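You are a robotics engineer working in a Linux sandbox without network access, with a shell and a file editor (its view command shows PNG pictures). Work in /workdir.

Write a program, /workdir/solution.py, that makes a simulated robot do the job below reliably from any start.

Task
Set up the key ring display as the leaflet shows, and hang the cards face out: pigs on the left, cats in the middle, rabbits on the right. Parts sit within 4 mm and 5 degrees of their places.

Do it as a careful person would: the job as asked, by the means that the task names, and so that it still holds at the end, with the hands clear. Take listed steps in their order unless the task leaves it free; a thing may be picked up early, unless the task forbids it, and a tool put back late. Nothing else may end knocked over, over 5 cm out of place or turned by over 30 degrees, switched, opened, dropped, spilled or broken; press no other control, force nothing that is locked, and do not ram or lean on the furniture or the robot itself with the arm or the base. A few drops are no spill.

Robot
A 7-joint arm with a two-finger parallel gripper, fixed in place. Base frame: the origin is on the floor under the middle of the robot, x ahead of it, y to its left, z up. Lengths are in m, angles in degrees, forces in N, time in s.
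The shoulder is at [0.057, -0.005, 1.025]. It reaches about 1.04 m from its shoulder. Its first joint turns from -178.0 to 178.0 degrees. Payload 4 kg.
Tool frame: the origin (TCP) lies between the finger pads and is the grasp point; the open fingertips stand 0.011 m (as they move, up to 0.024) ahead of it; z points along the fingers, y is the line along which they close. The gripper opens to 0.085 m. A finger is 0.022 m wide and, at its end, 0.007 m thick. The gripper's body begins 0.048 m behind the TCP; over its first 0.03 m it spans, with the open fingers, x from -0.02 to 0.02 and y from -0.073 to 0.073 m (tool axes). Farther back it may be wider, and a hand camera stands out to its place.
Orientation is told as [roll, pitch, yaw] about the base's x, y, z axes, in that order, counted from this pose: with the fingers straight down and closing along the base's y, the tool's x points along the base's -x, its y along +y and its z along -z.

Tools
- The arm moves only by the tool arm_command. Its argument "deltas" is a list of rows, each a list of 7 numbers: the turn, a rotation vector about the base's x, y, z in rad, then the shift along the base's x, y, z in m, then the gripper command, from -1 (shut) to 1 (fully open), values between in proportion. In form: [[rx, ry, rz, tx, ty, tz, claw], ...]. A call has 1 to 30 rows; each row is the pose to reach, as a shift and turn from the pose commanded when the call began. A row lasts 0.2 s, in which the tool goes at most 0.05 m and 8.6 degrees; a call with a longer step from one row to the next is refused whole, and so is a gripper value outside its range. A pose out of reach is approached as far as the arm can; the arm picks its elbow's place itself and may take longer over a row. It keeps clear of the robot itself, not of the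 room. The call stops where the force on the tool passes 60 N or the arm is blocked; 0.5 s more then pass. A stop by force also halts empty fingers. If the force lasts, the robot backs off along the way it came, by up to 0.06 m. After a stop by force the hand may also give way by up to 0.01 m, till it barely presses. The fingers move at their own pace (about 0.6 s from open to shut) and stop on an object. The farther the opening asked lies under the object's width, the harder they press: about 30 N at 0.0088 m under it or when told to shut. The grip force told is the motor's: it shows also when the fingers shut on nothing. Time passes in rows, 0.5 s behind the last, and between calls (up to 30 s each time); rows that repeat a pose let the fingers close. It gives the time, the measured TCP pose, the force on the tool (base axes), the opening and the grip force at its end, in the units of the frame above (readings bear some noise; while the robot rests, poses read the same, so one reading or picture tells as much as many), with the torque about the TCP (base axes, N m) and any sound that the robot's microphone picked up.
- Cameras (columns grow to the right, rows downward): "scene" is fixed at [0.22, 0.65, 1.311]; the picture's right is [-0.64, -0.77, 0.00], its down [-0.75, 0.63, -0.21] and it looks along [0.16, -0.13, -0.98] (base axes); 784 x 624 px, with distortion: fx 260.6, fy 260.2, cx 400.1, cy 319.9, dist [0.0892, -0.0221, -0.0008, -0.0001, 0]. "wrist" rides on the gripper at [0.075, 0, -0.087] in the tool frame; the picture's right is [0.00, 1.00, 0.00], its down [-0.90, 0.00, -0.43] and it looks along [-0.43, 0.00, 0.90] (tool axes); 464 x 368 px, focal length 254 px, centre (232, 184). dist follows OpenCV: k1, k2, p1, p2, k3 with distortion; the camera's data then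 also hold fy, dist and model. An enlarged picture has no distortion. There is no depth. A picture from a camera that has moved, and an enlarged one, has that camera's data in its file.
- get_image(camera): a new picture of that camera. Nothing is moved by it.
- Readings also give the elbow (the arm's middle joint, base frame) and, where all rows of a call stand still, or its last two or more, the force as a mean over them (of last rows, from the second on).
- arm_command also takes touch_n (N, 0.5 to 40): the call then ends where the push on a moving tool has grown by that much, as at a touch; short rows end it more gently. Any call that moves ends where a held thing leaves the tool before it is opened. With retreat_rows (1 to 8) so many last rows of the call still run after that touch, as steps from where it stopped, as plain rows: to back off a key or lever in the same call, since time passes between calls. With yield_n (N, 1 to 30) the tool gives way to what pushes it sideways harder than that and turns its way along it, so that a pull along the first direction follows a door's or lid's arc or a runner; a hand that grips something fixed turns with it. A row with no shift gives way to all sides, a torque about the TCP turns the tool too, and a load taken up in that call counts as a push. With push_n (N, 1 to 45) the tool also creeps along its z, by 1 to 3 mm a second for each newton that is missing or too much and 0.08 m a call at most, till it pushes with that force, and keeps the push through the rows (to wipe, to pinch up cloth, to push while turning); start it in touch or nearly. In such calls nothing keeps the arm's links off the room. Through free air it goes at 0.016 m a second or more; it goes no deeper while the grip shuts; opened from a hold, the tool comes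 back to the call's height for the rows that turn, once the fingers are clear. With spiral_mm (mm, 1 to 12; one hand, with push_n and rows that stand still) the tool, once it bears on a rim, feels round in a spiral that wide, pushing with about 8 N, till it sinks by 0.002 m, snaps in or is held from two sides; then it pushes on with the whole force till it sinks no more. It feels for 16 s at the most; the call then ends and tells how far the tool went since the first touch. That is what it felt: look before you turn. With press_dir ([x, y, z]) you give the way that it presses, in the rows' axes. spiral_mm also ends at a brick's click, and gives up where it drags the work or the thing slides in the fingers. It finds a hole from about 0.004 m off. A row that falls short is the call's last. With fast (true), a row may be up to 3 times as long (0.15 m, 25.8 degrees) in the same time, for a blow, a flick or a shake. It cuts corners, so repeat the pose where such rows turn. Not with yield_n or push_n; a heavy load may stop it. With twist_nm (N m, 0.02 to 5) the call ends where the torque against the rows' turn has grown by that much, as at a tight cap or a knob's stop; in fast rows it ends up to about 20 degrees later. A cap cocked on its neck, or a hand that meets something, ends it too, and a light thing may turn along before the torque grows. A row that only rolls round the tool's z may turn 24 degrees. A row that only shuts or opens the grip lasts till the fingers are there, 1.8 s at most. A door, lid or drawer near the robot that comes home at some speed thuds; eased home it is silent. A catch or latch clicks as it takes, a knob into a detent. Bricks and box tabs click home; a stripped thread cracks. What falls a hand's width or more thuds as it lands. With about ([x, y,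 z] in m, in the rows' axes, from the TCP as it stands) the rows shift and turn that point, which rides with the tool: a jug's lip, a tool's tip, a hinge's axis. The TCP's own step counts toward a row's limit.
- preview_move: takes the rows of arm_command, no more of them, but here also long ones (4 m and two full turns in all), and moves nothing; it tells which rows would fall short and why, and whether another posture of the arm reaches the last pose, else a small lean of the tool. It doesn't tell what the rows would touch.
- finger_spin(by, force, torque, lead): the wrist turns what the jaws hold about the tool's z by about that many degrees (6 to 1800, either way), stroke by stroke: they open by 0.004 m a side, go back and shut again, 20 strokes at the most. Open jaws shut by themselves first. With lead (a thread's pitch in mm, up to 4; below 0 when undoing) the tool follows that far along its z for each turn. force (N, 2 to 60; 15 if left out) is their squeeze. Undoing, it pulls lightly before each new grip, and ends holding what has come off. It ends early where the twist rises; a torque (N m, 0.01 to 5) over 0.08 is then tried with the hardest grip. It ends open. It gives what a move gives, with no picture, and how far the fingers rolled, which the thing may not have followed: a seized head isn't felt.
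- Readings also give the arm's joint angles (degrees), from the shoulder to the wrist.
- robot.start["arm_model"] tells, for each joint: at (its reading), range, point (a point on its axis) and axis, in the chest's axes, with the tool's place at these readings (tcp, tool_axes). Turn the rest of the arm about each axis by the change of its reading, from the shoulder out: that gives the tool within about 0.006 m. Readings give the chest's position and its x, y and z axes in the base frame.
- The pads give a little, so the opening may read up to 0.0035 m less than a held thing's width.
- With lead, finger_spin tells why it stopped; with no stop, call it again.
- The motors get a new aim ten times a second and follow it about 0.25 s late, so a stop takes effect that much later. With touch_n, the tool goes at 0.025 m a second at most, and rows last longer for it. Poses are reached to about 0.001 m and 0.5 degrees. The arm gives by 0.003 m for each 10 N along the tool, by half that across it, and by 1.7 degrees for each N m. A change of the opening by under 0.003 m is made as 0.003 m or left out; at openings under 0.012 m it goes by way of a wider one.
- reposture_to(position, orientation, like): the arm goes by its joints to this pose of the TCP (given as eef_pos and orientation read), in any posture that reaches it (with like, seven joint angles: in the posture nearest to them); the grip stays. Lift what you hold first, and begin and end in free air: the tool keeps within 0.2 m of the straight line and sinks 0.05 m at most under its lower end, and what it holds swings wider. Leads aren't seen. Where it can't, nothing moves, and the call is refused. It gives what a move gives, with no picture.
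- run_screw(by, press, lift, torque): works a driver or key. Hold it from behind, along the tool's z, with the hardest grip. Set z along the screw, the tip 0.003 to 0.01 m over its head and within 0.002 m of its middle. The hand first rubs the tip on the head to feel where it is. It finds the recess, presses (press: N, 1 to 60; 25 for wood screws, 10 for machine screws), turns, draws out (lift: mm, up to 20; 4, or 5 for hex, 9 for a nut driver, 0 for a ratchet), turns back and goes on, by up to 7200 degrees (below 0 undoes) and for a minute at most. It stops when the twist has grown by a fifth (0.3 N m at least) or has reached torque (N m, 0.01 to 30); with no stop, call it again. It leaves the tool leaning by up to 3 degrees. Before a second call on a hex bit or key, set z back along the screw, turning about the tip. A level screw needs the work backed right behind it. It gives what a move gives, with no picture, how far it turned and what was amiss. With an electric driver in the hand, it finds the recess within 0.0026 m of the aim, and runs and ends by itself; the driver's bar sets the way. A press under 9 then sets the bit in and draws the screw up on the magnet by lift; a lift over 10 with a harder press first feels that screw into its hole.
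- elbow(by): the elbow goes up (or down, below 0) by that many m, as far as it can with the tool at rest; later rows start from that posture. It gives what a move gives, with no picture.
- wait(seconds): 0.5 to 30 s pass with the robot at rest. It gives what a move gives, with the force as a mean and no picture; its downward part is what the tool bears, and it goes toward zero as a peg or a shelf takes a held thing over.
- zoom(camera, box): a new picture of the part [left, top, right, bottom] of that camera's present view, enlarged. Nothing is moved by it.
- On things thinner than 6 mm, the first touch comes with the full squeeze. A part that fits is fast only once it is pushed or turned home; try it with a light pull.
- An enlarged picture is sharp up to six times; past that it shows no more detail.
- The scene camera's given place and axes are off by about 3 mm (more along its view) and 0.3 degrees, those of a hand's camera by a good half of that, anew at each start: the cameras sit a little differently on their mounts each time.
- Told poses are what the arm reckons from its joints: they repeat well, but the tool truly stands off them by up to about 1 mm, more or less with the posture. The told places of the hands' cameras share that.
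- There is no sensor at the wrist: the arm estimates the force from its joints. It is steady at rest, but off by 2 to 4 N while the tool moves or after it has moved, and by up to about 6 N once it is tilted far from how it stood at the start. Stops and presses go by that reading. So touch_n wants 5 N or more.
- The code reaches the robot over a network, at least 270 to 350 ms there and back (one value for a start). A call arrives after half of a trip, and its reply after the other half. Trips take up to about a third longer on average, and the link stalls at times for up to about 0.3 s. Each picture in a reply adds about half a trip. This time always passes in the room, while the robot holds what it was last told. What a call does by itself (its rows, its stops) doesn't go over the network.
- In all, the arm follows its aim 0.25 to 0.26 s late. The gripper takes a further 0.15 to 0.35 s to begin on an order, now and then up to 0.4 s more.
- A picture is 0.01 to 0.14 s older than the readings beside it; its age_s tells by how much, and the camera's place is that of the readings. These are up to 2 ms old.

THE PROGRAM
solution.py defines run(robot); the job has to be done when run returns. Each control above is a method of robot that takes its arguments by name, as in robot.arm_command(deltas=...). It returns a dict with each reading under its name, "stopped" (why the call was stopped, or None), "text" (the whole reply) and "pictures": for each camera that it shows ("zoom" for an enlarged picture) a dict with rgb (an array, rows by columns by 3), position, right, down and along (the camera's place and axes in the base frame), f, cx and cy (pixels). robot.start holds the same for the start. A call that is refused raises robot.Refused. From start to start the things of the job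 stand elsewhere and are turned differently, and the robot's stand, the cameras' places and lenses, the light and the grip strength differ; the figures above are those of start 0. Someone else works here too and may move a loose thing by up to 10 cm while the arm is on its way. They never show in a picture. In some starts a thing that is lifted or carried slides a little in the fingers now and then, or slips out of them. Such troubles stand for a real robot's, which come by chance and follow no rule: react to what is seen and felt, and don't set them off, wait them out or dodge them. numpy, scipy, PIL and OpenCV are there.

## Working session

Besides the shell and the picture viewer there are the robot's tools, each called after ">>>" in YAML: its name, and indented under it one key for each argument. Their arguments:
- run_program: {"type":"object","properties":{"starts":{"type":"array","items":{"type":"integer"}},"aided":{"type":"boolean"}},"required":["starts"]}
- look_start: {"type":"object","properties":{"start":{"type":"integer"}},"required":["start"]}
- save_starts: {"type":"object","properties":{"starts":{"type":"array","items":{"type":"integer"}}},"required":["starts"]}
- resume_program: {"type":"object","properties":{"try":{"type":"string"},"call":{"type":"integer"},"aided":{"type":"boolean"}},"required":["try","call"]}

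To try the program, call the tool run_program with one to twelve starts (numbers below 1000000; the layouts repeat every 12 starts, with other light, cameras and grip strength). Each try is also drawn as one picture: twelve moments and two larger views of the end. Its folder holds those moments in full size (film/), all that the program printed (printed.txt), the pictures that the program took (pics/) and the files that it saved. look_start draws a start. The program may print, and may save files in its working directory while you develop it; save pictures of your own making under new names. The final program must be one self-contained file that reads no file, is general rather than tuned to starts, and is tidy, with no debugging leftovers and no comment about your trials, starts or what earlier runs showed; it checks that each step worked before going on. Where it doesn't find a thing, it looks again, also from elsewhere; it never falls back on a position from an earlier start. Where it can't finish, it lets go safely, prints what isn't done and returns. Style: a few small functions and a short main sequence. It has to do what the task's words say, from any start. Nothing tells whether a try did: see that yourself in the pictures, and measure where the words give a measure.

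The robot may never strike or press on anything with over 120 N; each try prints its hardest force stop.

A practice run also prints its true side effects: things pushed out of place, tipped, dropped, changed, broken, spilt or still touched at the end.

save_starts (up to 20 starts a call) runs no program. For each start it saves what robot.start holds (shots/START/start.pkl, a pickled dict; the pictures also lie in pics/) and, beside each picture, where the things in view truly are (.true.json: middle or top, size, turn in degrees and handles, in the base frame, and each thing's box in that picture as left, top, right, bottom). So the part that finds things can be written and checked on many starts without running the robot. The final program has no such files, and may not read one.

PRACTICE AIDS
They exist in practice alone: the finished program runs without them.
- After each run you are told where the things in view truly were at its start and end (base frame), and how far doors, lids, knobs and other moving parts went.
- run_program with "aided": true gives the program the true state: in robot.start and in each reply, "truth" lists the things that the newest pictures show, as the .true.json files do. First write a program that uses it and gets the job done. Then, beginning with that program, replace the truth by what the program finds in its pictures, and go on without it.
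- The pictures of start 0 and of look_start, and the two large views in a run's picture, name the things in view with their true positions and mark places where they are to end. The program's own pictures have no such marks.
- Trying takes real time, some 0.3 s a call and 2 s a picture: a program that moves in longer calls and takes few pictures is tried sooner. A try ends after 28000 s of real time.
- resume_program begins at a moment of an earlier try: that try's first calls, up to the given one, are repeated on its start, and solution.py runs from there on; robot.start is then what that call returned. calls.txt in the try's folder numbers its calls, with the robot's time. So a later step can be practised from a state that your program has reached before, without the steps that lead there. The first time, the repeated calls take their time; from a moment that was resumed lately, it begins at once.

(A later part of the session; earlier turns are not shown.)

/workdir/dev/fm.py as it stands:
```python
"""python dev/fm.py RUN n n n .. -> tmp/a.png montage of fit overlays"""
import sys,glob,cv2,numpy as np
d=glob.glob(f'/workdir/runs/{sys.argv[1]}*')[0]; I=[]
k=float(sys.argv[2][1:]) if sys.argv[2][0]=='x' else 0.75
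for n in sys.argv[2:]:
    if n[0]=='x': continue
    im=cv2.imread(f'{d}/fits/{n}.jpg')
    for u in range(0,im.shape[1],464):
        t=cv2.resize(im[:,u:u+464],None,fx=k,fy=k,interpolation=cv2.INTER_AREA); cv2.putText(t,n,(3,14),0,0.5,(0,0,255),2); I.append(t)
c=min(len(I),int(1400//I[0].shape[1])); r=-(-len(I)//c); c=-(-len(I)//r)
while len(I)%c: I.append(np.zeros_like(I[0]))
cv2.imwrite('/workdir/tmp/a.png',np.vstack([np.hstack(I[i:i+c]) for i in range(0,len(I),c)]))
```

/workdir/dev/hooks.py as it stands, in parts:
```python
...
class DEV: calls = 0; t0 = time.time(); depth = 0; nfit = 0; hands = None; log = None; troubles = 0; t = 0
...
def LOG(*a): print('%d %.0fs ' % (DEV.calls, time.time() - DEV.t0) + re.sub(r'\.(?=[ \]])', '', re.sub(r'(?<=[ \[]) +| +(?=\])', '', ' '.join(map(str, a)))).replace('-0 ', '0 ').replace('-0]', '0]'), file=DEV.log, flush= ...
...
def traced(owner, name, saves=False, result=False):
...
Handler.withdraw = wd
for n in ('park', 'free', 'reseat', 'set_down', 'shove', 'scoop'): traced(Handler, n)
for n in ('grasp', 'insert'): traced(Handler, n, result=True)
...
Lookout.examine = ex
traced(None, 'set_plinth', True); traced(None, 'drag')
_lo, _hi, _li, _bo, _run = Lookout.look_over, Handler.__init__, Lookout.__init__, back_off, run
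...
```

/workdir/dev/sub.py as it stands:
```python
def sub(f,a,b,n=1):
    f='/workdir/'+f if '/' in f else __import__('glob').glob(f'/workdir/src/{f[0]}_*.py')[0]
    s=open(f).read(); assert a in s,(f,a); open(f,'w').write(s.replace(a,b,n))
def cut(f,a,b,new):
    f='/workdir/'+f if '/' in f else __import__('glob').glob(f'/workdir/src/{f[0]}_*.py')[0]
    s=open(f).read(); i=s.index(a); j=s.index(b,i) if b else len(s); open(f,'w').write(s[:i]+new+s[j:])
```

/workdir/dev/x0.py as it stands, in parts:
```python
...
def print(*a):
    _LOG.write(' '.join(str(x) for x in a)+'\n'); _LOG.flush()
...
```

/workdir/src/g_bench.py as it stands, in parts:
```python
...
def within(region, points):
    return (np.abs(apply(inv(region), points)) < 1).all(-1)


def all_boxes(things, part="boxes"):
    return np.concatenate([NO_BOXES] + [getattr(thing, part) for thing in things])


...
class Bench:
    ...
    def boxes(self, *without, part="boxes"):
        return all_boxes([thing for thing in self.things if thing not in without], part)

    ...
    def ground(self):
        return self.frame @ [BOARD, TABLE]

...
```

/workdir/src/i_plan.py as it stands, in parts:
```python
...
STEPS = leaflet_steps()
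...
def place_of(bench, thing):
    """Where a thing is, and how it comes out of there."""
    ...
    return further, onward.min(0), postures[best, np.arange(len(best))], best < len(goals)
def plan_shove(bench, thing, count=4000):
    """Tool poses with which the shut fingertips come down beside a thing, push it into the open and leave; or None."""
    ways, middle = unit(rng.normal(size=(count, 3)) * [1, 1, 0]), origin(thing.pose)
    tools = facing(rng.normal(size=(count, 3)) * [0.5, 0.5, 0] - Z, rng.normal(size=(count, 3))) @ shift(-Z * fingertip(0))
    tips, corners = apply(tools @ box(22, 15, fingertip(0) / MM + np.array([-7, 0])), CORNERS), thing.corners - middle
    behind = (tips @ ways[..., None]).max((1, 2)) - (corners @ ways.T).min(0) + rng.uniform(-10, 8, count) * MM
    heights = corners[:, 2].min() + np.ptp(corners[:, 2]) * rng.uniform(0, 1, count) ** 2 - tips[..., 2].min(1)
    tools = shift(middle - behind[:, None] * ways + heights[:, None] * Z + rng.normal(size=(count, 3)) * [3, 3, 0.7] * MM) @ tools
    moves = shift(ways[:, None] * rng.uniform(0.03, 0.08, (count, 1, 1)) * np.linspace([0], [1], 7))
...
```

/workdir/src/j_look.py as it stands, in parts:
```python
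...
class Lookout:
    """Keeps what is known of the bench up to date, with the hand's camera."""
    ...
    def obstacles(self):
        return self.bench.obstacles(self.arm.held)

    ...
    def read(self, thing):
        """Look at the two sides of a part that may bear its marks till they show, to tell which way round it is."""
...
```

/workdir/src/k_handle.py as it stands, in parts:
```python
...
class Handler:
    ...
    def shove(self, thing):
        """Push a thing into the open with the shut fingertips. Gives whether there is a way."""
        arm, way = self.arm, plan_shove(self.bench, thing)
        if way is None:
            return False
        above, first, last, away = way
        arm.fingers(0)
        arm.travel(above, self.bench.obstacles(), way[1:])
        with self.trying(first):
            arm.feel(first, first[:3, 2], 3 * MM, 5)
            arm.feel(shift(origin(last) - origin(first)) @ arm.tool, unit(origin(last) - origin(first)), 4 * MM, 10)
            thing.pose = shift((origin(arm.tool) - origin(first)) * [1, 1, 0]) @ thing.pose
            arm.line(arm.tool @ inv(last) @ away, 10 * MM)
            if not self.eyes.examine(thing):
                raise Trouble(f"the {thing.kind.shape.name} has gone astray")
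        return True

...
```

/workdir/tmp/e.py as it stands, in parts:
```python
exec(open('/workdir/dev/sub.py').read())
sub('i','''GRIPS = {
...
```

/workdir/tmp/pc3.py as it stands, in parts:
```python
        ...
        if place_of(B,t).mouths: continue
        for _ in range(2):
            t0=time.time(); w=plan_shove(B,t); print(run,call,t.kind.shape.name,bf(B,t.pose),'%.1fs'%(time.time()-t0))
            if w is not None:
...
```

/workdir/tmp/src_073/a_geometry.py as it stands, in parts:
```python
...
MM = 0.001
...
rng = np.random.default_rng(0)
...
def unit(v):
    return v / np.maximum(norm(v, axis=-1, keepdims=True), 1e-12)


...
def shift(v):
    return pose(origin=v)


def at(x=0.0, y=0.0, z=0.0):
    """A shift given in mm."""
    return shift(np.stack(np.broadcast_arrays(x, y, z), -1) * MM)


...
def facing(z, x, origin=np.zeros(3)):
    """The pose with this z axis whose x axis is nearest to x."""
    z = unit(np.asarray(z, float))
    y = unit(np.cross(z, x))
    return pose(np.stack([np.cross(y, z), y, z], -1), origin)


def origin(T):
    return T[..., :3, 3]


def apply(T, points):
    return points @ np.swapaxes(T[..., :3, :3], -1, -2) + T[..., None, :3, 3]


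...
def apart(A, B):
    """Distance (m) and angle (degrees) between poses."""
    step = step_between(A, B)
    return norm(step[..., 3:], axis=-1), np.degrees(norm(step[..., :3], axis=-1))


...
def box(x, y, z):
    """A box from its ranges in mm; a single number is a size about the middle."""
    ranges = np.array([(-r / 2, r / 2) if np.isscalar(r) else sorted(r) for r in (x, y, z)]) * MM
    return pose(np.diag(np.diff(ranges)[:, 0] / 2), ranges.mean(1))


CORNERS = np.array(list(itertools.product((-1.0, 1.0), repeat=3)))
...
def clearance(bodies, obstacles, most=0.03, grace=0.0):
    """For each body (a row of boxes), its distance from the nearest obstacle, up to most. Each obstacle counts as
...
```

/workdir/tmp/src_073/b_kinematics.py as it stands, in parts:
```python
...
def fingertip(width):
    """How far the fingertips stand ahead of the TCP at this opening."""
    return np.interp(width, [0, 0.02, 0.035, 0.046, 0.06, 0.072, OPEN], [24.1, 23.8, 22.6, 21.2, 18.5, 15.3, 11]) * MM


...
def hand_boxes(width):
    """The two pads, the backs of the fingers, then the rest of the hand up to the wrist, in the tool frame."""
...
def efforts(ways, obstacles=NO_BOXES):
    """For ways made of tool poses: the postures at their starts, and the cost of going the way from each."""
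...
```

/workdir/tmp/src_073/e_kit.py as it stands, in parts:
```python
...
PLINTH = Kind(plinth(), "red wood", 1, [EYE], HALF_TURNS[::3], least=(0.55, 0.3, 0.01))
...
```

```bash
cd /workdir; export OMP_NUM_THREADS=1 OPENBLAS_NUM_THREADS=1; cat > tmp/e1.py <<'E'
exec(open('dev/sub.py').read())
cut('i','def plan_shove(bench, thing, count=4000):',None,'''

# ---------------------------------------------------------------- shoves

def random_shoves(thing, count):
    """Ways of the shut fingertips down behind a thing, along the bench and up again, and the shifts of the thing."""
    ways, middle = unit(rng.normal(size=(count, 3)) * [1, 1, 0]), origin(thing.pose)
    tools = facing(rng.normal(size=(count, 3)) * [0.5, 0.5, 0] - Z, rng.normal(size=(count, 3))) @ shift(-Z * fingertip(0))
    tips, corners = apply(tools @ box(22, 15, fingertip(0) / MM + np.array([-7, 0])), CORNERS), thing.corners - middle
    behind = (tips @ ways[..., None]).max((1, 2)) - (corners @ ways.T).min(0) + rng.uniform(-10, 8, count) * MM
    heights = corners[:, 2].min() + np.ptp(corners[:, 2]) * rng.uniform(0, 1, count) ** 2 - tips[..., 2].min(1)
    tools = shift(middle - behind[:, None] * ways + heights[:, None] * Z + rng.normal(size=(count, 3)) * [3, 3, 1] * MM) @ tools
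    moves = shift(ways[:, None] * rng.uniform(0.03, 0.08, (count, 1, 1)) * np.linspace([0], [1], 7))
    pushes, back = moves @ tools[:, None], at(z=np.array([-50, -25, -10]))
    return np.concatenate([pushes[:, :1] @ back, pushes, pushes[:, -1:] @ back[::-1]], 1), moves


def best_shove(bench, thing, count=4000):
    """Of many ways to push a thing into the open, the worth of the best (-inf: none will do) and its four tool poses."""
    def room(poses, boxes, obstacles, most=0.01):
        return clearance((poses[:, :, None] @ boxes).reshape(len(poses), -1, 4, 4), obstacles, most)

    (paths, moves), hand, others = random_shoves(thing, count), hand_boxes(0), bench.boxes(thing)
    ends, bite = origin(moves[:, -1] @ thing.pose), -room(paths[:, 6:7], hand[:2], thing.boxes)
    possible = ((bite > MM) & (room(paths[:, :4], hand, thing.boxes) > 2.5 * MM)
                & (room(paths[:, 3:4], hand, bench.ground()) > -0.5 * MM) & (room(paths, hand, others) > 1.2 * MM)
                & (room(moves, thing.boxes, others) > min(clearance(thing.boxes[None], others)[0], 0.01) - 2 * MM)
                & within(bench.frame @ box(1000, (-130, 300), 2000), ends))
    if not possible.any():
        return -np.inf, None
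    paths, moves, ends, bite = (table[possible] for table in (paths, moves, ends, bite))
    berth = room(paths, hand, all_boxes([part for part in bench.placed.values() if part.kind is not PLINTH]))
    worth = room(moves[:, -1:], thing.boxes, others, 0.05) + 4 * np.minimum(bite, 5 * MM) + np.where(berth > 3 * MM, 2 * berth, -np.inf)
    worth -= 0.2 * norm(ends - origin(bench.frame @ at(y=-40)), axis=1)
    worth -= sum(0.03 * (apart(paths[:, 3], failure)[0] < 0.015) for failure in bench.failures)
    worth -= 0.01 * efforts(paths[:, [0, 3, -4, -1]], bench.obstacles(thing))[1].min(1)
    return worth.max(), paths[worth.argmax(), [0, 3, -4, -1]]


''')
sub('k','''        arm, way = self.arm, plan_shove(self.bench, thing)
        if way is None:
            return False
''','''        arm, (worth, way) = self.arm, max((best_shove(self.bench, thing) for _ in range(6)), key=itemgetter(0))
        if np.isinf(worth) or place_of(self.bench, thing).mouths:
            return False
''')
E
python tmp/e1.py; sed -i 's/w=plan_shove(B,t);/v,w=max((best_shove(B,t) for _ in range(6)),key=itemgetter(0)); w=w if np.isfinite(v) else None;/; s/for _ in range(2):/for _ in range(1):/; s/,(.073_start52.,659,CARDS)//' tmp/pc3.py; python tmp/pc3.py | head -32; cat dev/build.py
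```

```text
073_start52 1251 peg [31.1 11.7 35.4] x[-0.64  0.77 -0.  ] z[0.77 0.64 0.  ] 4.9s
     [62.6  5.8 43.1] x[-0.87  0.35 -0.35] z[ 0.5   0.65 -0.57] -> [-50.   9.   0.]
073_start52 607 yellow card [ -29.8 -103.9    2. ] x[ 0. -1. -0.] z[ 1.  0. -0.] 4.2s
     [ -71.4 -129.4   10.4] x[ 0.42  0.88 -0.2 ] z[-0.09 -0.18 -0.98] -> [29. 22.  0.]
073_start52 607 blue card [329.1 -25.2  43.7] x[ 0.98 -0.2   0.06] z[-0.21 -0.94  0.26] 4.3s
     [367.4 -28.   30.2] x[-0.24  0.97  0.07] z[-0.44 -0.05 -0.9 ] -> [-71.   8.   0.]
073_start52 607 blue card [242.4 132.   18. ] x[ 0.98  0.17 -0.06] z[ 0.17 -0.92  0.35] 4.1s
     [210.1  98.4  25.4] x[ 0.68 -0.7  -0.21] z[ 0.1   0.36 -0.93] -> [29. 29.  0.]
073_start52 607 pink card [-174.9 -104.     2.1] x[ 0.01 -1.    0.01] z[1.   0.01 0.  ] 4.1s
     [-204.1 -132.2   11.2] x[-0.97  0.2   0.16] z[-0.22 -0.34 -0.92] -> [22. 24.  0.]
068_start44 446 pink card [449.6  29.5  -1.5] x[-0.97 -0.03  0.25] z[ 0.03 -1.   -0.  ] 3.1s
     [423.   80.7  11.5] x[-0.12 -0.98 -0.15] z[-0.29  0.18 -0.94] -> [ 31. -70.   0.]
068_start44 446 pink card [367.5 195.4   4.3] x[-0.97  0.15  0.21] z[ 0.14  0.99 -0.09] 4.2s
     [410.3 203.1   5. ] x[-0.9  -0.13 -0.42] z[ 0.41  0.12 -0.9 ] -> [-77. -10.   0.]
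068_start44 446 yellow card [430.4 172.9   0.4] x[ 0.39  0.9  -0.2 ] z[-0.92  0.38 -0.08] 3.1s
     [387.3 192.    7.5] x[-0.89 -0.45  0.12] z[-0.27  0.27 -0.92] -> [ 69. -29.   0.]
068_start44 446 yellow card [201.8  17.3  18.5] x[-0.93 -0.34 -0.13] z[-0.37  0.87  0.34] 3.2s
     [242.2  45.   24.7] x[-0.34 -0.83  0.44] z[-0.12 -0.43 -0.9 ] -> [-61. -45.   0.]
068_start44 446 blue card [323.6  16.6  17.8] x[-0.95  0.29  0.11] z[0.31 0.9  0.32] 3.2s
     [374.   36.5  23.2] x[-0.25  0.97 -0.02] z[-0.48 -0.14 -0.87] -> [-45. -15.   0.]
068_start44 446 blue card [215.6 134.2  17.9] x[ 0.87 -0.46  0.19] z[-0.5  -0.81  0.32] 4.0s
     [233.   81.2  20.2] x[ 0.98 -0.19 -0.04] z[-0.05 -0.04 -1.  ] -> [-16.  39.   0.]
068_start40 1150 finial [-166.4   66.4    9.5] x[-0.04 -0.96  0.26] z[-1.    0.05  0.04] 5.2s
     [-165.1   39.6   27.1] x[-0.88 -0.04 -0.47] z[ 0.36  0.6  -0.72] -> [-2. 53.  0.]
059_start33 314 panel [282.6  88.4  10.2] x[ 1.  0. -0.] z[ 0. -1.  0.] 4.4s
059_start33 314 panel [-194.2 -120.1    7.5] x[0.91 0.42 0.  ] z[ 0.42 -0.91  0.  ] 3.1s
     [-313.7 -105.8   15.1] x[ 0.75 -0.49 -0.45] z[-0.44  0.14 -0.89] -> [77. -8.  0.]
14
11 [0.8 inf inf inf inf inf inf inf 0.4 0.5 0.3 0.5 0.3 0.5] [ 0. -2. 23.] [ 0.    0.97 -0.26]
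12 [inf inf inf inf inf inf inf inf 0.2 0.4 0.6 0.8 0.5 0.8] [ 0. -7. 23.] [ 0.    0.71 -0.71]
13 [inf inf inf inf inf inf inf inf 0.5 0.7 inf inf inf inf] [ 0. -7. 23.] [ 0.    0.71 -0.71]
17 [0.7 0.9 inf inf inf inf inf inf 0.7 0.7 0.4 0.5 0.3 0.5] [ 0. -2. 23.] [ 0.    0.97 -0.26]
"""python dev/build.py [final] [key=value ..]   from=RUNDIR:CALL resumes"""
import sys,glob,re
src=''.join(open(f).read() for f in sorted(glob.glob('/workdir/src/*.py')))
if 'final' in sys.argv: src=re.sub(r'\n *FITLOG\(.*','',src)
else:
    cfg={a.split('=')[0]:a.split('=')[1] for a in sys.argv[1:]}; cfg={k:int(v) if v.lstrip('-').isdigit() else v for k,v in cfg.items()}
    if 'from' in cfg:
        r,c=cfg.pop('from').split(':'); cfg.update(state=glob.glob(f'/workdir/runs/{r}*/state/{c}.pkl')[0]); cfg.setdefault('call',int(c)); cfg.setdefault('skip',1)
    src+='\nCFG = %r\n'%cfg+open('/workdir/dev/hooks.py').read()
    if 'exp' in cfg: src+=open(f'/workdir/dev/{cfg["exp"]}.py').read()
compile(src,'solution.py','exec'); open('/workdir/solution.py','w').write(src)
```

```bash
cd /workdir; export OMP_NUM_THREADS=1 OPENBLAS_NUM_THREADS=1; cat > tmp/e1.py <<'E'
exec(open('dev/sub.py').read())
sub('i','''    worth -= 0.2 * norm(ends - origin(bench.frame @ at(y=-40)), axis=1)
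''','''    worth -= 0.2 * norm(ends - origin(bench.frame @ at(y=-40)), axis=1) + 2 * origin(paths[:, 3] @ hand[0])[:, 2]
''')
sub('i','''2 * origin(paths[:, 3] @ hand[0])[:, 2]''','''2 * origin(paths[:, 3] @ at(z=24))[:, 2]''')
sub('dev/hooks.py',"'shove', 'scoop')","'shove', 'scoop', 'pat')")
sub('dev/hooks.py',"traced(None, 'set_plinth', True)","""_tw = Lookout.twists
def tw(self, steps):
    r = _tw(self, steps); T = getattr(DEV, 'truth', None) or []; P = [t for t in T if 'plinth' in t['name']]
    LOG('TWISTS', {STEPS.index(s): round(float(v), 1) for s, v in r.items()}, [(t['name'][:8], round(t['centre'][2], 3), round(t['yaw'] - P[0]['yaw'], 1)) for t in T if P and any(w in t['name'] for w in ('pig', 'cat', 'rabbit'))]); return r
Lookout.twists = tw
traced(Handler, 'square_cards', True)
traced(None, 'set_plinth', True)""")
E
python tmp/e1.py; awk '$1>=1180 && $1<=1300' runs/073_start55/log.txt | cut -c1-170 | head -120
```

```text
1180 1959s fit#469 peg [0.58 1.4] [1.9 3 0] [0.8 -0.5 1.4] ERR [0 -0.7 -0.3]
1183 1962s fit#470 plinth [0.8 0.7] [-0.1 -0.1 0] [0.5 -0.2 -0.3] ERR [0 0.6 -0.3]
1183 1962s fit#471 plinth [0.8 0.7] [-0.1 -0.1 0] [0.5 -0.2 -0.3] ERR [0 0.6 -0.3]
1184 1962s fit#472 peg [0.57 -0.1] [-0.1 1 0] [0.2 0 -0.1] ERR [1.4 1.3 -0.2]
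1185 1963s PEGS [-8.1 86] 85 [-9.2 85] 86 [-10.3 85] 86 [-8.1 170] 85 [-8.5 170] 83 [-8.1 171] 81
1185 1963s carry_out step19 blue card
1185 1963s pick blue card[295 38 44] x[1 0 0] z[0 -0.1 1] grip46@[0 -5 6] z[0 0.5 -0.9] x[0 0.9 0.5] 
1190 1968s fit#473 blue card [0.93 0.94] [-0.5 0 -0.1] [-0.3 -0.6 0.1] ERR [229.9 16.4 -28.8]
1193 1970s fit#474 blue card [0.87 0.85] [0 -0.2 0] [-0.1 -0.2 0.5] ERR [229.9 16.2 -28.3]
1196 1973s grasp -> True w46.0 g16
1198 1976s fit#475 blue card [0.87 0.98] [0.2 0.2 0.4] [0.4 0 -0.1] ERR [228.8 7.5 7.8]
1198 1976s put step19 blue card[64 29 158] x[1 0 0] z[0 -0.1 1] 
1198 1976s REFUSED reposture_to it found no way there; nothing moved
1202 1981s fit#476 blue card [0.84 0.97] [0 0 0] [0 0 0.1] ERR [-1.4 -45.8 93.1]
1202 1981s fit#477 blue card [0.84 0.97] [-0.1 0 0] [0 0 0.1] ERR [-1.4 -45.8 93.1]
1202 1981s fit#478 blue card [0.84 0.98] [-0.5 -0.5 0] [1.8 -0.1 1.1] ERR [-1.4 -45.7 91.6]
1202 1981s fit#479 blue card [0.89 1] [2.5 -4.5 -0.1] [2 0.2 16.4] ERR [-0.8 -47.8 83.2]
1202 1981s put step19 blue card[64 29 158] x[1 0 0] z[0 -0.1 1] 
1206 1985s fit#480 blue card [0.96 1] [0.8 -0.4 0] [-0.3 0 0.1] ERR [-0.2 -46.1 93.2]
1207 1986s fit#481 plinth [0.7 0.76] [0.1 -0.2 0.1] [-0.4 -0.1 -0.1] ERR [-0.6 0.4 -0.3]
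1207 1986s fit#482 plinth [0.76 0.76] [0 0 0] [-0.8 -0.1 -0.6] ERR [-0.9 0.1 -0.8]
1211 1990s fit#483 peg [0.81 0.86] [-1.6 1.7 1.4] [-0.5 0.1 0.9] ERR [0 -0.4 -0.9]
1213 1991s fit#484 blue card [0.97 1] [0 0 0] [0 0 0] ERR [-1.5 -29.3 91.4]
1215 1992s fit#485 plinth [0.8 0.79] [0.1 0 0.1] [-0.1 0.1 0.2] ERR [-1 0 -0.6]
1215 1993s fit#486 plinth [0.8 0.79] [0.1 0 0.1] [-0.1 0.1 0.2] ERR [-1 0 -0.6]
1217 1996s fit#487 plinth [0.31 0.67] [0.2 -0.1 0.1] [0.1 0.1 0] ERR [-0.9 0 -0.7]
1217 1996s fit#488 plinth [0.71 0.66] [-1.2 1 -0.3] [0.7 0.7 1] ERR [-0.9 0.8 0.3]
1217 1996s push left 22.6 yield 4.2
1217 1996s insert 0.0 -> False 
1219 1999s fit#489 plinth [0.31 0.86] [0.1 -0.3 0.1] [0.7 0.6 -0.3] ERR [-1.3 5.6 0.4]
1219 1999s fit#490 plinth [0.75 0.8] [-0.1 0.3 0.3] [-3.6 -4.4 -1.7] ERR [-0.7 -1 -1]
1223 2002s fit#491 peg [0.82 0.89] [-2.4 1.7 0.9] [-0.7 0.2 0.8] ERR [0.3 -0.7 -0.3]
1225 2004s fit#492 blue card [0.96 1] [0 0 0] [0 0 0.1] ERR [-1 -30.4 90]
1227 2005s fit#493 plinth [0.74 0.71] [0 0 0] [-0.4 0.5 0.3] ERR [-1 -0.2 -0.8]
1227 2005s fit#494 plinth [0.74 0.71] [0 0 0] [-0.4 0.5 0.3] ERR [-1 -0.2 -0.7]
1229 2008s fit#495 plinth [0.32 0.78] [0.2 -0.3 0.2] [0.2 0.3 0.6] ERR [-1.1 0.1 -0.2]
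1229 2009s fit#496 plinth [0.6 0.78] [-1.2 0.4 -0.7] [3.1 1.1 0.5] ERR [0.4 2.7 -0.2]
1229 2009s push left 23.0 yield 4.6
1229 2009s insert 1.3 -> False 
1231 2012s fit#497 plinth [0.25 0.86] [0 0.2 0] [0.2 0.1 -1.2] ERR [-1 5.7 -0.7]
1231 2012s fit#498 plinth [0.74 0.76] [0 -0.2 0.5] [-3.6 -3.9 -0.9] ERR [-0.8 0.2 -0.3]
1235 2016s fit#499 peg [0.85 0.87] [-0.8 0.5 1.5] [-0.4 0.1 0.4] ERR [-0.1 -0.6 0.1]
1237 2017s fit#500 blue card [0.97 1] [-0.1 0 0] [0 0 0] ERR [-1.8 -30.6 93.6]
1239 2018s fit#501 plinth [0.77 0.68] [0 -0.1 0.1] [0.2 -0.1 -0.5] ERR [-0.8 -0.2 -0.7]
1239 2019s fit#502 plinth [0.76 0.68] [0 -0.1 0.1] [0.4 0 -0.4] ERR [-0.8 0 -0.7]
1241 2022s fit#503 plinth [0.32 0.67] [0.1 0.3 0.1] [-0.1 -0.2 -0.6] ERR [-0.8 -0.4 -1.3]
1241 2022s fit#504 plinth [0.61 0.71] [-1.3 0.6 -0.6] [2.5 0.9 0.4] ERR [0.2 2.2 -0.2]
1241 2022s push left 23.5 yield 4.8
1241 2022s insert -1.3 -> False 
1243 2025s fit#505 plinth [0.31 0.86] [-0.2 0 0.1] [0.2 0 -0.9] ERR [-0.8 5.6 -0.5]
1243 2025s fit#506 plinth [0.73 0.76] [0 0 0.5] [-3.9 -4.2 -1.2] ERR [-0.7 -0.2 -0.8]
1247 2029s fit#507 peg [0.84 0.87] [-0.5 0.9 1.3] [-0.3 0.2 0.5] ERR [0.1 -0.5 -0.3]
1249 2030s fit#508 blue card [0.97 1] [-1 0 -0.2] [-0.1 0 0.1] ERR [-1.4 -29.9 90.6]
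1251 2032s fit#509 plinth [0.75 0.9] [0 0 0.2] [0.2 0.2 0] ERR [-0.7 0.1 -0.7]
1251 2032s fit#510 plinth [0.75 0.9] [0 0 0.2] [0.2 0.2 0] ERR [-0.7 0.1 -0.7]
1253 2035s fit#511 plinth [0.29 0.67] [0.2 -0.3 -0.1] [0.3 0.7 0.5] ERR [-1 0.7 -0.3]
1253 2035s fit#512 plinth [0.61 0.84] [-1.1 0.6 -0.5] [1.9 0.9 0.4] ERR [0 2 -0.3]
1253 2035s push left 22.9 yield 4.2
1253 2035s insert 0.3 -> False 
1255 2039s fit#513 plinth [0.25 0.89] [0.1 -0.1 0.3] [0.3 0.3 -1] ERR [-0.9 5.4 -0.7]
1255 2039s fit#514 plinth [0.73 0.8] [0 0.1 0.4] [-3.4 -3.5 -1.7] ERR [-0.9 0.2 -1.4]
1259 2042s fit#515 peg [0.85 0.88] [-1.7 0.6 2.4] [-0.5 -0.1 0.6] ERR [-0.4 0.4 -0.9]
1261 2044s fit#516 blue card [0.97 1] [0 0 0] [0 0 0.1] ERR [-1 -29.8 88.8]
1263 2045s fit#517 plinth [0.75 0.9] [0.1 0 0.1] [-0.6 -0.1 0.9] ERR [-1 -0.1 -0.6]
1263 2045s fit#518 plinth [0.75 0.9] [0.1 0 0.1] [-0.6 -0.1 0.9] ERR [-1 -0.1 -0.6]
1265 2049s fit#519 plinth [0.35 0.75] [0.2 -0.2 0.2] [0.2 0.2 0.5] ERR [-1 0 -0.2]
1265 2049s fit#520 plinth [0.62 0.83] [-1.3 0.6 -0.6] [1.9 0.7 0.6] ERR [-0.2 1.6 0]
1265 2049s push left 21.9 yield 4.3
1265 2049s insert 2.6 -> False 
1267 2053s fit#521 plinth [0.28 0.89] [-0.1 -0.1 0.3] [0.3 0.2 -1] ERR [-1.2 5.3 -0.3]
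1267 2053s fit#522 plinth [0.76 0.8] [-0.1 0 0.6] [-3.9 -4.1 -1.2] ERR [-1.1 -0.7 -0.4]
1271 2056s fit#523 peg [0.82 0.89] [-0.4 0.2 2.2] [0.1 -0.1 0.3] ERR [-0.5 0.2 -0.2]
1273 2058s fit#524 blue card [0.96 1] [0 0 0] [0 0 0.1] ERR [-0.2 -29.6 93.9]
1275 2059s fit#525 plinth [0.8 0.71] [0.1 0 0] [0.5 -0.1 -0.5] ERR [-0.8 -0.2 -0.9]
1275 2059s fit#526 plinth [0.81 0.71] [0.1 0 0.1] [0.5 -0.1 -0.4] ERR [-0.8 -0.1 -0.8]
1277 2063s fit#527 plinth [0.34 0.78] [0.1 0.1 0.2] [-0.4 -0.1 0] ERR [-0.9 -0.7 -0.8]
1277 2063s fit#528 plinth [0.69 0.81] [-1.4 1.1 -0.2] [0.9 0.1 0.7] ERR [-0.2 0.3 -0.1]
1277 2063s push left 23.2 yield 4.5
1277 2063s insert -2.6 -> False 
1278 2067s TROUBLE Trouble('the blue card did not go in') ['carry_out', 'fetch', 'bring', 'put']
1278 2067s park blue card[66 -19 168] x[1 0 0] z[0 -0.1 1]
1278 2068s put rest blue card[-50 -104 36] x[0 1 0] z[-0.3 0 1] 
1280 2076s fit#529 blue card [0.98 1] [0.1 -0.1 0] [-0.1 0 0.1] ERR [-109.2 -123.2 -7.6]
1282 2078s release left -0.7
1283 2080s insert 0.0 -> True 
1283 2080s inspect blue card[-76 -104 0] x[0 1 0] z[-1 0 0] 
1285 2081s fit#530 blue card [0.55 0.21] [-0.5 0.6 1] [0.2 -0.4 1.3] ERR [-141.4 -123.6 -69.9]
1285 2081s fit#531 blue card [0.96 1] [-0.2 0.3 1] [-9.1 8.6 1.6] ERR [-154.4 -123.8 -69.7]
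1286 2083s PEGS [-8.8 85] 86 [-11.3 85] 88 [-11.7 85] 89 [-9.5 169] 85 [-9.2 170] 85 [-8.9 170] 83
1286 2083s look_over
```

```bash
cd /workdir; export OMP_NUM_THREADS=1 OPENBLAS_NUM_THREADS=1; python dev/fm.py 073_start55 x0.7 475 479 480 484 483 488
```

```text
(no output)
```

View /workdir/tmp/a.png

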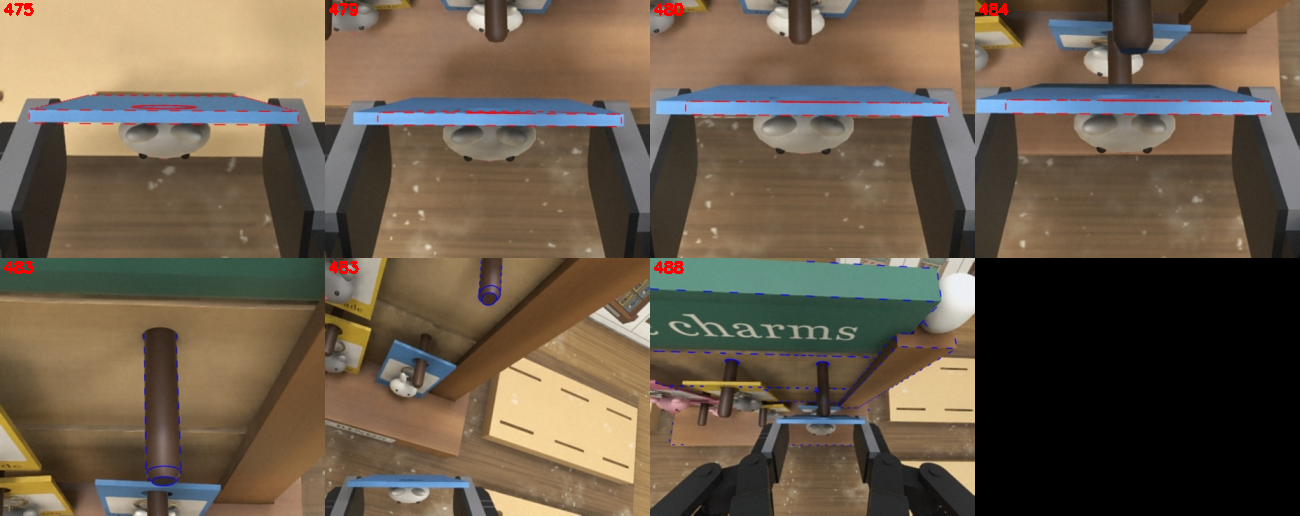

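```bash
cd /workdir; sed -n 1,150p src/f_vision.py; cat src/d_shapes.py
```

```text
# ---------------------------------------------------------------- seeing

# Ranges of hue (degrees), saturation and lightness, on log scales in which the bench top is the reference; of how much
# darker a thin thing is than what lies beside it; of the hue without the red that shade adds to it; and of the
# saturation with what glare takes from it.
ANY = (-999, 999)
COLOURS = {
    "pink": [(-18, 45), (0.17, 2), ANY], "yellow": [(-110, -68), ANY, (-1.2, 2), ANY, ANY, (0.42, 3)],
    "blue": [(115, 170), (0.17, 2), ANY], "green": [(-185, -135), (0.15, 2), ANY],
    "white": [ANY, (-1, 0.15), (-0.25, 2)], "grey": [ANY, (-1, 0.24), (-1.2, 2)], "dark": [ANY, ANY, (-5, -0.45)],
    "red wood": [(-99, -25), (0.17, 0.7), ANY, ANY, (-52, 0)], "pale wood": [(-100, -56), (0.1, 0.45), (0.24, 2)],
    "dark wood": [(-62, 0), (0.15, 2), (-5, -0.2), (0.17, 9)], "lit dark wood": [(-48, 5), (0.08, 2), (-5, -0.1), (0.17, 9)]}
FROM_ABOVE = {"dark wood": "lit dark wood"}    # what tells the top of such a thing from a shadow
SOFTNESS = (3, 0.04, 0.1, 0.1, 3, 0.04)
PLAIN_WOODS = ("red wood", "pale wood")
WHITE_FROM_BENCH = np.array([-0.19, 0.28, 0], np.float32)


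def tones(rgb):
    """Red and blue against green, and lightness, on log scales."""
    logs = np.log(cv2.GaussianBlur(np.float32(rgb), (0, 0), 0.8) + 6)
    return cv2.transform(logs, np.float32([[1, -1, 0], [0, -1, 1], [0.5, 0.5, 0]]))


class View:
    """A picture without distortion, its camera, what is known to stand in it, and maps of its edges and colours."""

    def __init__(self, rgb, camera, f, centre, white, hand=NO_BOXES):
        self.rgb, self.camera, self.f, self.centre = cv2.GaussianBlur(np.float32(rgb), (0, 0), 0.7), camera, f, centre
        self.eye, self.size = origin(camera), np.array(rgb.shape[1::-1])
        red, blue, light = cv2.split(tones(rgb) - white)
        darker = cv2.morphologyEx(light, cv2.MORPH_BLACKHAT, np.ones((int(0.04 * f) * 2 + 1,) * 2))
        hue, saturation = np.degrees(np.arctan2(blue, red)), np.hypot(red, blue)
        glare = np.clip((self.rgb[..., 1] - 244) / 8, 0, 1)
        self.features = hue, saturation, light, darker, hue + 10 * np.clip(light, -0.35, 0.2), saturation * (1 + 0.6 * glare)
        self.maps = {}
        self.depth = np.pad(np.full(self.size[::-1] - 8, np.inf, np.float32), 4)
        self.screen(hand, afresh=False)
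        self.past_hand = self.depth.copy()

    def pixels(self, points):
        local = (points - self.eye) @ self.camera[:3, :3]
        return local[..., :2] / np.maximum(local[..., 2:], 0.02) * self.f + self.centre

    def rays(self, pixels):
        return np.append((pixels - self.centre) / self.f, np.ones((len(pixels), 1)), 1) @ self.camera[:3, :3].T

    def screen(self, boxes, afresh=True):
        """Take what lies behind these boxes as out of sight."""
        if afresh:
            self.depth = self.past_hand.copy()
        for body, corners in zip(boxes, self.pixels(apply(boxes, CORNERS))):
            (left, top), (right, bottom) = np.clip([corners.min(0), corners.max(0) + 1], 0, self.size).astype(int)
            part = self.depth[top:bottom, left:right]
            rays = self.rays(np.mgrid[top:bottom, left:right][::-1].reshape(2, -1).T)
            np.minimum(part, entering(self.eye, rays, body[None]).reshape(part.shape) + 2 * MM, part)

    def spend(self, colour, boxes, left=-0.2):
        """Take this colour within the outlines of these boxes as accounted for, but for what is left."""
        spent = np.zeros(self.depth.shape, np.uint8)
        for corners in self.pixels(apply(boxes, CORNERS)):
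            cv2.fillConvexPoly(spent, cv2.convexHull(np.int32(corners.round())), 1)
        np.minimum(self.map(colour), left, out=self.map(colour), where=cv2.dilate(spent, np.ones((5, 5))) > 0)
        self.maps = {key: found for key, found in self.maps.items() if key[0] != colour or not key[1]}

    def edge_map(self):
        """Edge strength from 0 to 1, as a complex number at twice the angle across the edge."""
        light = cv2.blur(self.rgb.mean(2), (7, 7))[..., None] + 40
        gx, gy = (cv2.Sobel(self.rgb, -1, *order, scale=0.125) / light for order in ((1, 0), (0, 1)))
        doubled = ((gx + 1j * gy) ** 2).sum(2)
        return doubled / (np.abs(doubled) + 0.05 ** 2)

    def colour_map(self, colour):
        """From 1, where the colour is, down to -0.6."""
        inside = [np.minimum(feature - low, high - feature) / soft
                  for feature, (low, high), soft in zip(self.features, COLOURS[colour], SOFTNESS)]
        return np.clip(np.min(inside, 0), -0.6, 1)

    def map(self, name, blur=0):
        if (name, blur) not in self.maps and blur:
            sharp = self.map(name)
            planes = sharp.view(np.float32).reshape(*sharp.shape, -1)
            self.maps[name, blur] = cv2.GaussianBlur(planes, (0, 0), blur).view(sharp.dtype).reshape(sharp.shape)
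        elif (name, blur) not in self.maps:
            self.maps[name, blur] = self.edge_map() if name == "edges" else self.colour_map(name)
        return self.maps[name, blur]

    def project(self, poses, points):
        """For the same points at many poses: pixels as complex numbers, their indices, and which are in sight."""
        cameras = np.float32((inv(self.camera) @ poses)[:, :3].transpose(1, 0, 2).reshape(-1, 4))
        x, y, z = (cameras @ np.float32(np.append(points, np.ones((len(points), 1)), 1).T)).reshape(3, len(poses), -1)
        scale = np.float32(self.f) / np.maximum(z, 0.02)
        u, v = x * scale + np.float32(self.centre[0]), y * scale + np.float32(self.centre[1])
        column, row = (np.clip(w + 0.5, 0, int(size) - 1).astype(np.intp) for w, size in zip((u, v), self.size))
        index = row * self.size[0] + column
        return u + 1j * v, index, (z > 0) & (z < self.depth.take(index))

    def sees(self, shape, T, points):
        """Which of these points of a shape at T are in sight."""
        return self.project(T[None], points)[2][0] & ~hidden(self.eye, apply(T, points), T @ shape.screens)


def showing(shape, eyes):
    """Which edges face each of these eyes, which are given in the shape's own axes."""
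    left, right = (eyes @ shape.edges[:, k].T > (shape.edges[:, 0] * shape.edges[:, k]).sum(1) for k in (2, 3))
    return np.where(shape.rounded, left != right, left | right)


def telling(shape, poses):
    """Which spots show their colour at each pose: plain wood looks like the bench, except where it faces up."""
    return (poses[:, 2, :3] @ unit(shape.spots[:, 1]).T > 0.6) | ~np.isin(shape.colours, PLAIN_WOODS)


def match(shape, poses, views, vague):
    """How well colours and edges of the shape agree with the views at each pose, for poses vague by so many m."""
    score = np.zeros(len(poses))
    area, radius = norm(shape.spots[:, 1], axis=1).sum(), norm(shape.edges[:, 0], axis=1).max()
    outline = norm(shape.edges[:, 1], axis=1) @ np.where(shape.rounded, 0.12, 1)
    for view in views:
        local = apply(inv(view.camera), origin(poses))
        bounds = np.stack([-view.centre, view.size - view.centre]) / view.f * local[:, None, 2:]
        near = (np.abs(local[:, :2] - bounds.mean(1)) < np.ptp(bounds, axis=1) / 2 + 1.3 * radius).all(1)
        if not near.any():
            continue
        T = poses[near]
        eyes = ((view.eye - origin(T))[:, None] @ T[:, :3, :3])[:, 0]
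        distance = norm(eyes, axis=1)
        blur = 2 ** int(np.clip(np.round(np.log2(vague * view.f / np.median(distance))), 0, 4))
        _, index, seen = view.project(T, shape.spots[:, 0])
        seen = (seen & telling(shape, T)) * np.maximum(eyes @ shape.spots[:, 1].T - np.prod(shape.spots, 1).sum(1), 0)
        for colour in sorted(set(shape.colours)):
            these = shape.colours == colour
            found = (view.map(colour.lstrip("-"), blur // 2).take(index[:, these]) * seen[:, these]).sum(1)
            score[near] += found / distance / area * (-3 if colour[0] == "-" else 3)
        shown = showing(shape, eyes)
        rows = np.flatnonzero(shown.any(0))
        middles, index, seen = view.project(T, shape.edges[rows, 0])
        along = view.project(T, shape.edges[rows, 0] + shape.edges[rows, 1] / 10)[0] - middles
        found = -(view.map("edges", blur).take(index) * along.conj() ** 2).real / (np.abs(along) + 1e-6)
        score[near] += (found * (seen & shown[:, rows])).sum(1) * distance / view.f * 25 * blur ** 0.6 / outline
    return score


def climb(shape, starts, views, spread, axes=np.eye(3), rounds=8, crowd=56):
    """From each start, the best matching pose within about spread (a step), by the cross-entropy method."""
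    best, root = np.zeros((len(starts), 1, 6)), np.tile(np.eye(6), (len(starts), 1, 1))
    middle = best
    for vague in np.geomspace(max(spread[3:].max() / 2, 0.7 * MM), 0.5 * MM, rounds):
        steps = np.concatenate([best, middle + rng.normal(size=(len(starts), crowd, 6)) @ root], 1)
        poses = nudged(starts[:, None], steps * spread, axes)
# ---------------------------------------------------------------- shapes

class Shape:
    """What a thing looks like and the room it takes, built up from pieces given in mm."""

    def __init__(self, name, grain):
        self.name, self.grain = name, grain * MM
        self.edges = np.zeros((0, 4, 3))    # middle, extent, normals of the faces on its two sides
        self.rounded = np.zeros(0, bool)    # such an edge shows only on the outline
        self.spots = np.zeros((0, 2, 3))    # middle, normal times area
        self.colours = np.zeros(0, "U12")
        self.boxes = self.screens = NO_BOXES

    def edge(self, first, last, left, right, rounded=False, weight=1):
        count = int(np.ceil(norm(last - first) / self.grain))
        step = (last - first) / count
        rows = [[first + (i + 0.5) * step, weight * step, left, right] for i in range(count)]
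        self.edges, self.rounded = np.concatenate([self.edges, rows]), np.append(self.rounded, [rounded] * count)

    def paint(self, middles, areas, colour):
        self.spots = np.concatenate([self.spots, np.stack(np.broadcast_arrays(middles, areas), 1)])
        self.colours = np.append(self.colours, [colour] * len(middles))

    def face(self, middle, u, v, colour, weight=1):
        """Paint the rectangle middle +- u +- v, which faces along u x v."""
        counts = [int(np.ceil(norm(side) / self.grain)) for side in (u, v)]
        grid = np.array(list(itertools.product(*[(2 * np.arange(n) + 1) / n - 1 for n in counts])))
        self.paint(middle + grid @ np.array([u, v]), 4 * weight * np.cross(u, v) / len(grid), colour)

    def solid(self, *boxes, screen=True):
        self.boxes = np.concatenate([self.boxes, boxes])
        return self.screened(*boxes) if screen else self

    def screened(self, *boxes):
        self.screens = np.concatenate([self.screens, boxes])
        return self

    def bare(self, region):
        """Take the paint off within a box."""
        kept = np.abs(apply(inv(region), self.spots[:, 0])).max(1) > 1
        self.spots, self.colours = self.spots[kept], self.colours[kept]
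        return self

    def block(self, body, colour, ends=1):
        """A box, whose short edges count ends times."""
        middle, sides = origin(body), body[:3, :3].T
        for u, v, w in (np.roll(sides, k, 0) for k in range(3)):
            for s, t in itertools.product((-1, 1), repeat=2):
                self.edge(middle + s * v + t * w - u, middle + s * v + t * w + u, unit(s * v), unit(t * w),
                          weight=ends if norm(u) < 0.016 else 1)
            for s in (-1, 1):
                self.face(middle + s * w, s * u, v, colour)
        return self.solid(body)

    def line(self, points, normal, weight=1):
        points = np.array(points) * MM
        for first, last in zip(points, points[1:]):
            self.edge(first, last, normal, normal, weight=weight)
        return self

    def mark(self, place, width, height, colour=None, round=False, weight=1):
        """An outline in the xy plane of place, such as a label or the rim of a hole, and the colour within it."""
        angles = np.radians(np.arange(0, 361, 22.5) if round else np.arange(45, 406, 90))
        rim = np.stack([width * np.cos(angles), height * np.sin(angles), 0 * angles], 1) * (0.51 if round else 0.7071)
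        self.line(apply(place, rim * MM) / MM, place[:3, 2], weight)
        if colour:
            self.bare(place @ box(width, height, 1))
            half = MM * (0.35 if round else 0.5)
            self.face(origin(place), place[:3, 0] * width * half, place[:3, 1] * height * half, colour, weight)
        return self

    def turned(self, profile, colour, rounded=False):
        """A body turned about z; its profile lists radius and height from the bottom up."""
        profile = np.array(profile) * MM
        slopes = unit(np.diff(profile, axis=0))[:, ::-1] * [1, -1]

        def around(point, degrees):
            return np.array([point[0] * np.cos(np.radians(degrees)), point[0] * np.sin(np.radians(degrees)), point[1]])

        for angle, (i, slope) in itertools.product(range(0, 360, 20), enumerate(slopes)):
            low, high = profile[i], profile[i + 1]
            self.edge(around(low, angle), around(high, angle), around(slope, angle - 10), around(slope, angle + 10), True)
            if i:
                self.edge(around(low, angle - 10), around(low, angle + 10), around(slopes[i - 1], angle),
                          around(slope, angle), rounded, 1 if rounded else 2)
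            if angle % 60 == 0:
                count = int(np.ceil(norm(high - low) / self.grain / 2))
                middles = [around(low + (high - low) * (k + 0.5) / count, angle + 20 * k) for k in range(count)]
                area = norm(high - low) * (low[0] + high[0]) * np.pi / 6 / count
                self.paint(np.array(middles), area * np.array([around(slope, angle + 20 * k) for k in range(count)]), colour)
        return self


def joined(*pieces):
    """One shape out of (shape, pose) pairs."""
    whole = Shape(pieces[0][0].name, 0)
    for shape, T in pieces:
        for name in ("edges", "spots"):
            rows = getattr(shape, name) @ T[:3, :3].T
            rows[:, 0] += origin(T)
            setattr(whole, name, np.concatenate([getattr(whole, name), rows]))
        whole.rounded, whole.colours = np.append(whole.rounded, shape.rounded), np.append(whole.colours, shape.colours)
        whole.boxes = np.concatenate([whole.boxes, T @ shape.boxes])
        whole.screens = np.concatenate([whole.screens, T @ shape.screens])
    return whole
```

```bash
cd /workdir; cat > tmp/ins.py <<'E'
import glob,re,sys,collections
C=collections.defaultdict(collections.Counter)
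for pat in sys.argv[1:]:
  for f in sorted(glob.glob(f'/workdir/runs/{pat}*/log.txt')):
    cur=None;seq=''
    def end():
        if cur and seq:
            C[cur][seq]+=1
            if len(seq)>2: print(f.split('/')[3],cur,seq,n0)
    for l in open(f):
        p=l.split()
        if len(p)>3 and p[2]=='put':
            end(); seq=''; n0=p[0]; cur=re.sub(r'\d+','',p[3])+' '+re.sub(r'\[.*','',p[5] if p[4] in('pink','blue','yellow') else p[4])
        if len(p)>3 and p[2]=='insert': seq+='+' if p[-1]=='True' else '-'
    end()
for k in sorted(C): print(k,dict(C[k]))
E
python tmp/ins.py 068 073
```

```text
068_start37 step finial --+ 399
068_start38 step finial -----+ 275
068_start39 step finial --+ 363
068_start40 step finial ---+ 318
068_start41 step panel ------ 274
068_start42 step post --+ 114
068_start42 step peg --+ 563
068_start43 step finial --+ 379
068_start44 step finial --+ 281
073_start49 step panel ------ 238
073_start49 slot panel ---+ 338
073_start52 step post --+ 88
073_start55 step card ------ 1202
rest card {'+': 95}
rest header {'+': 14}
rest panel {'+': 8}
rest post {'+': 23}
slot finial {'+': 4}
slot panel {'+': 1, '---+': 1, '-+': 1}
step card {'+': 89, '------': 1}
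step finial {'+': 28, '--+': 4, '-----+': 1, '---+': 1}
step header {'+': 18}
step panel {'+': 35, '------': 2}
step peg {'+': 98, '--+': 1}
step post {'+': 34, '--+': 2}
```

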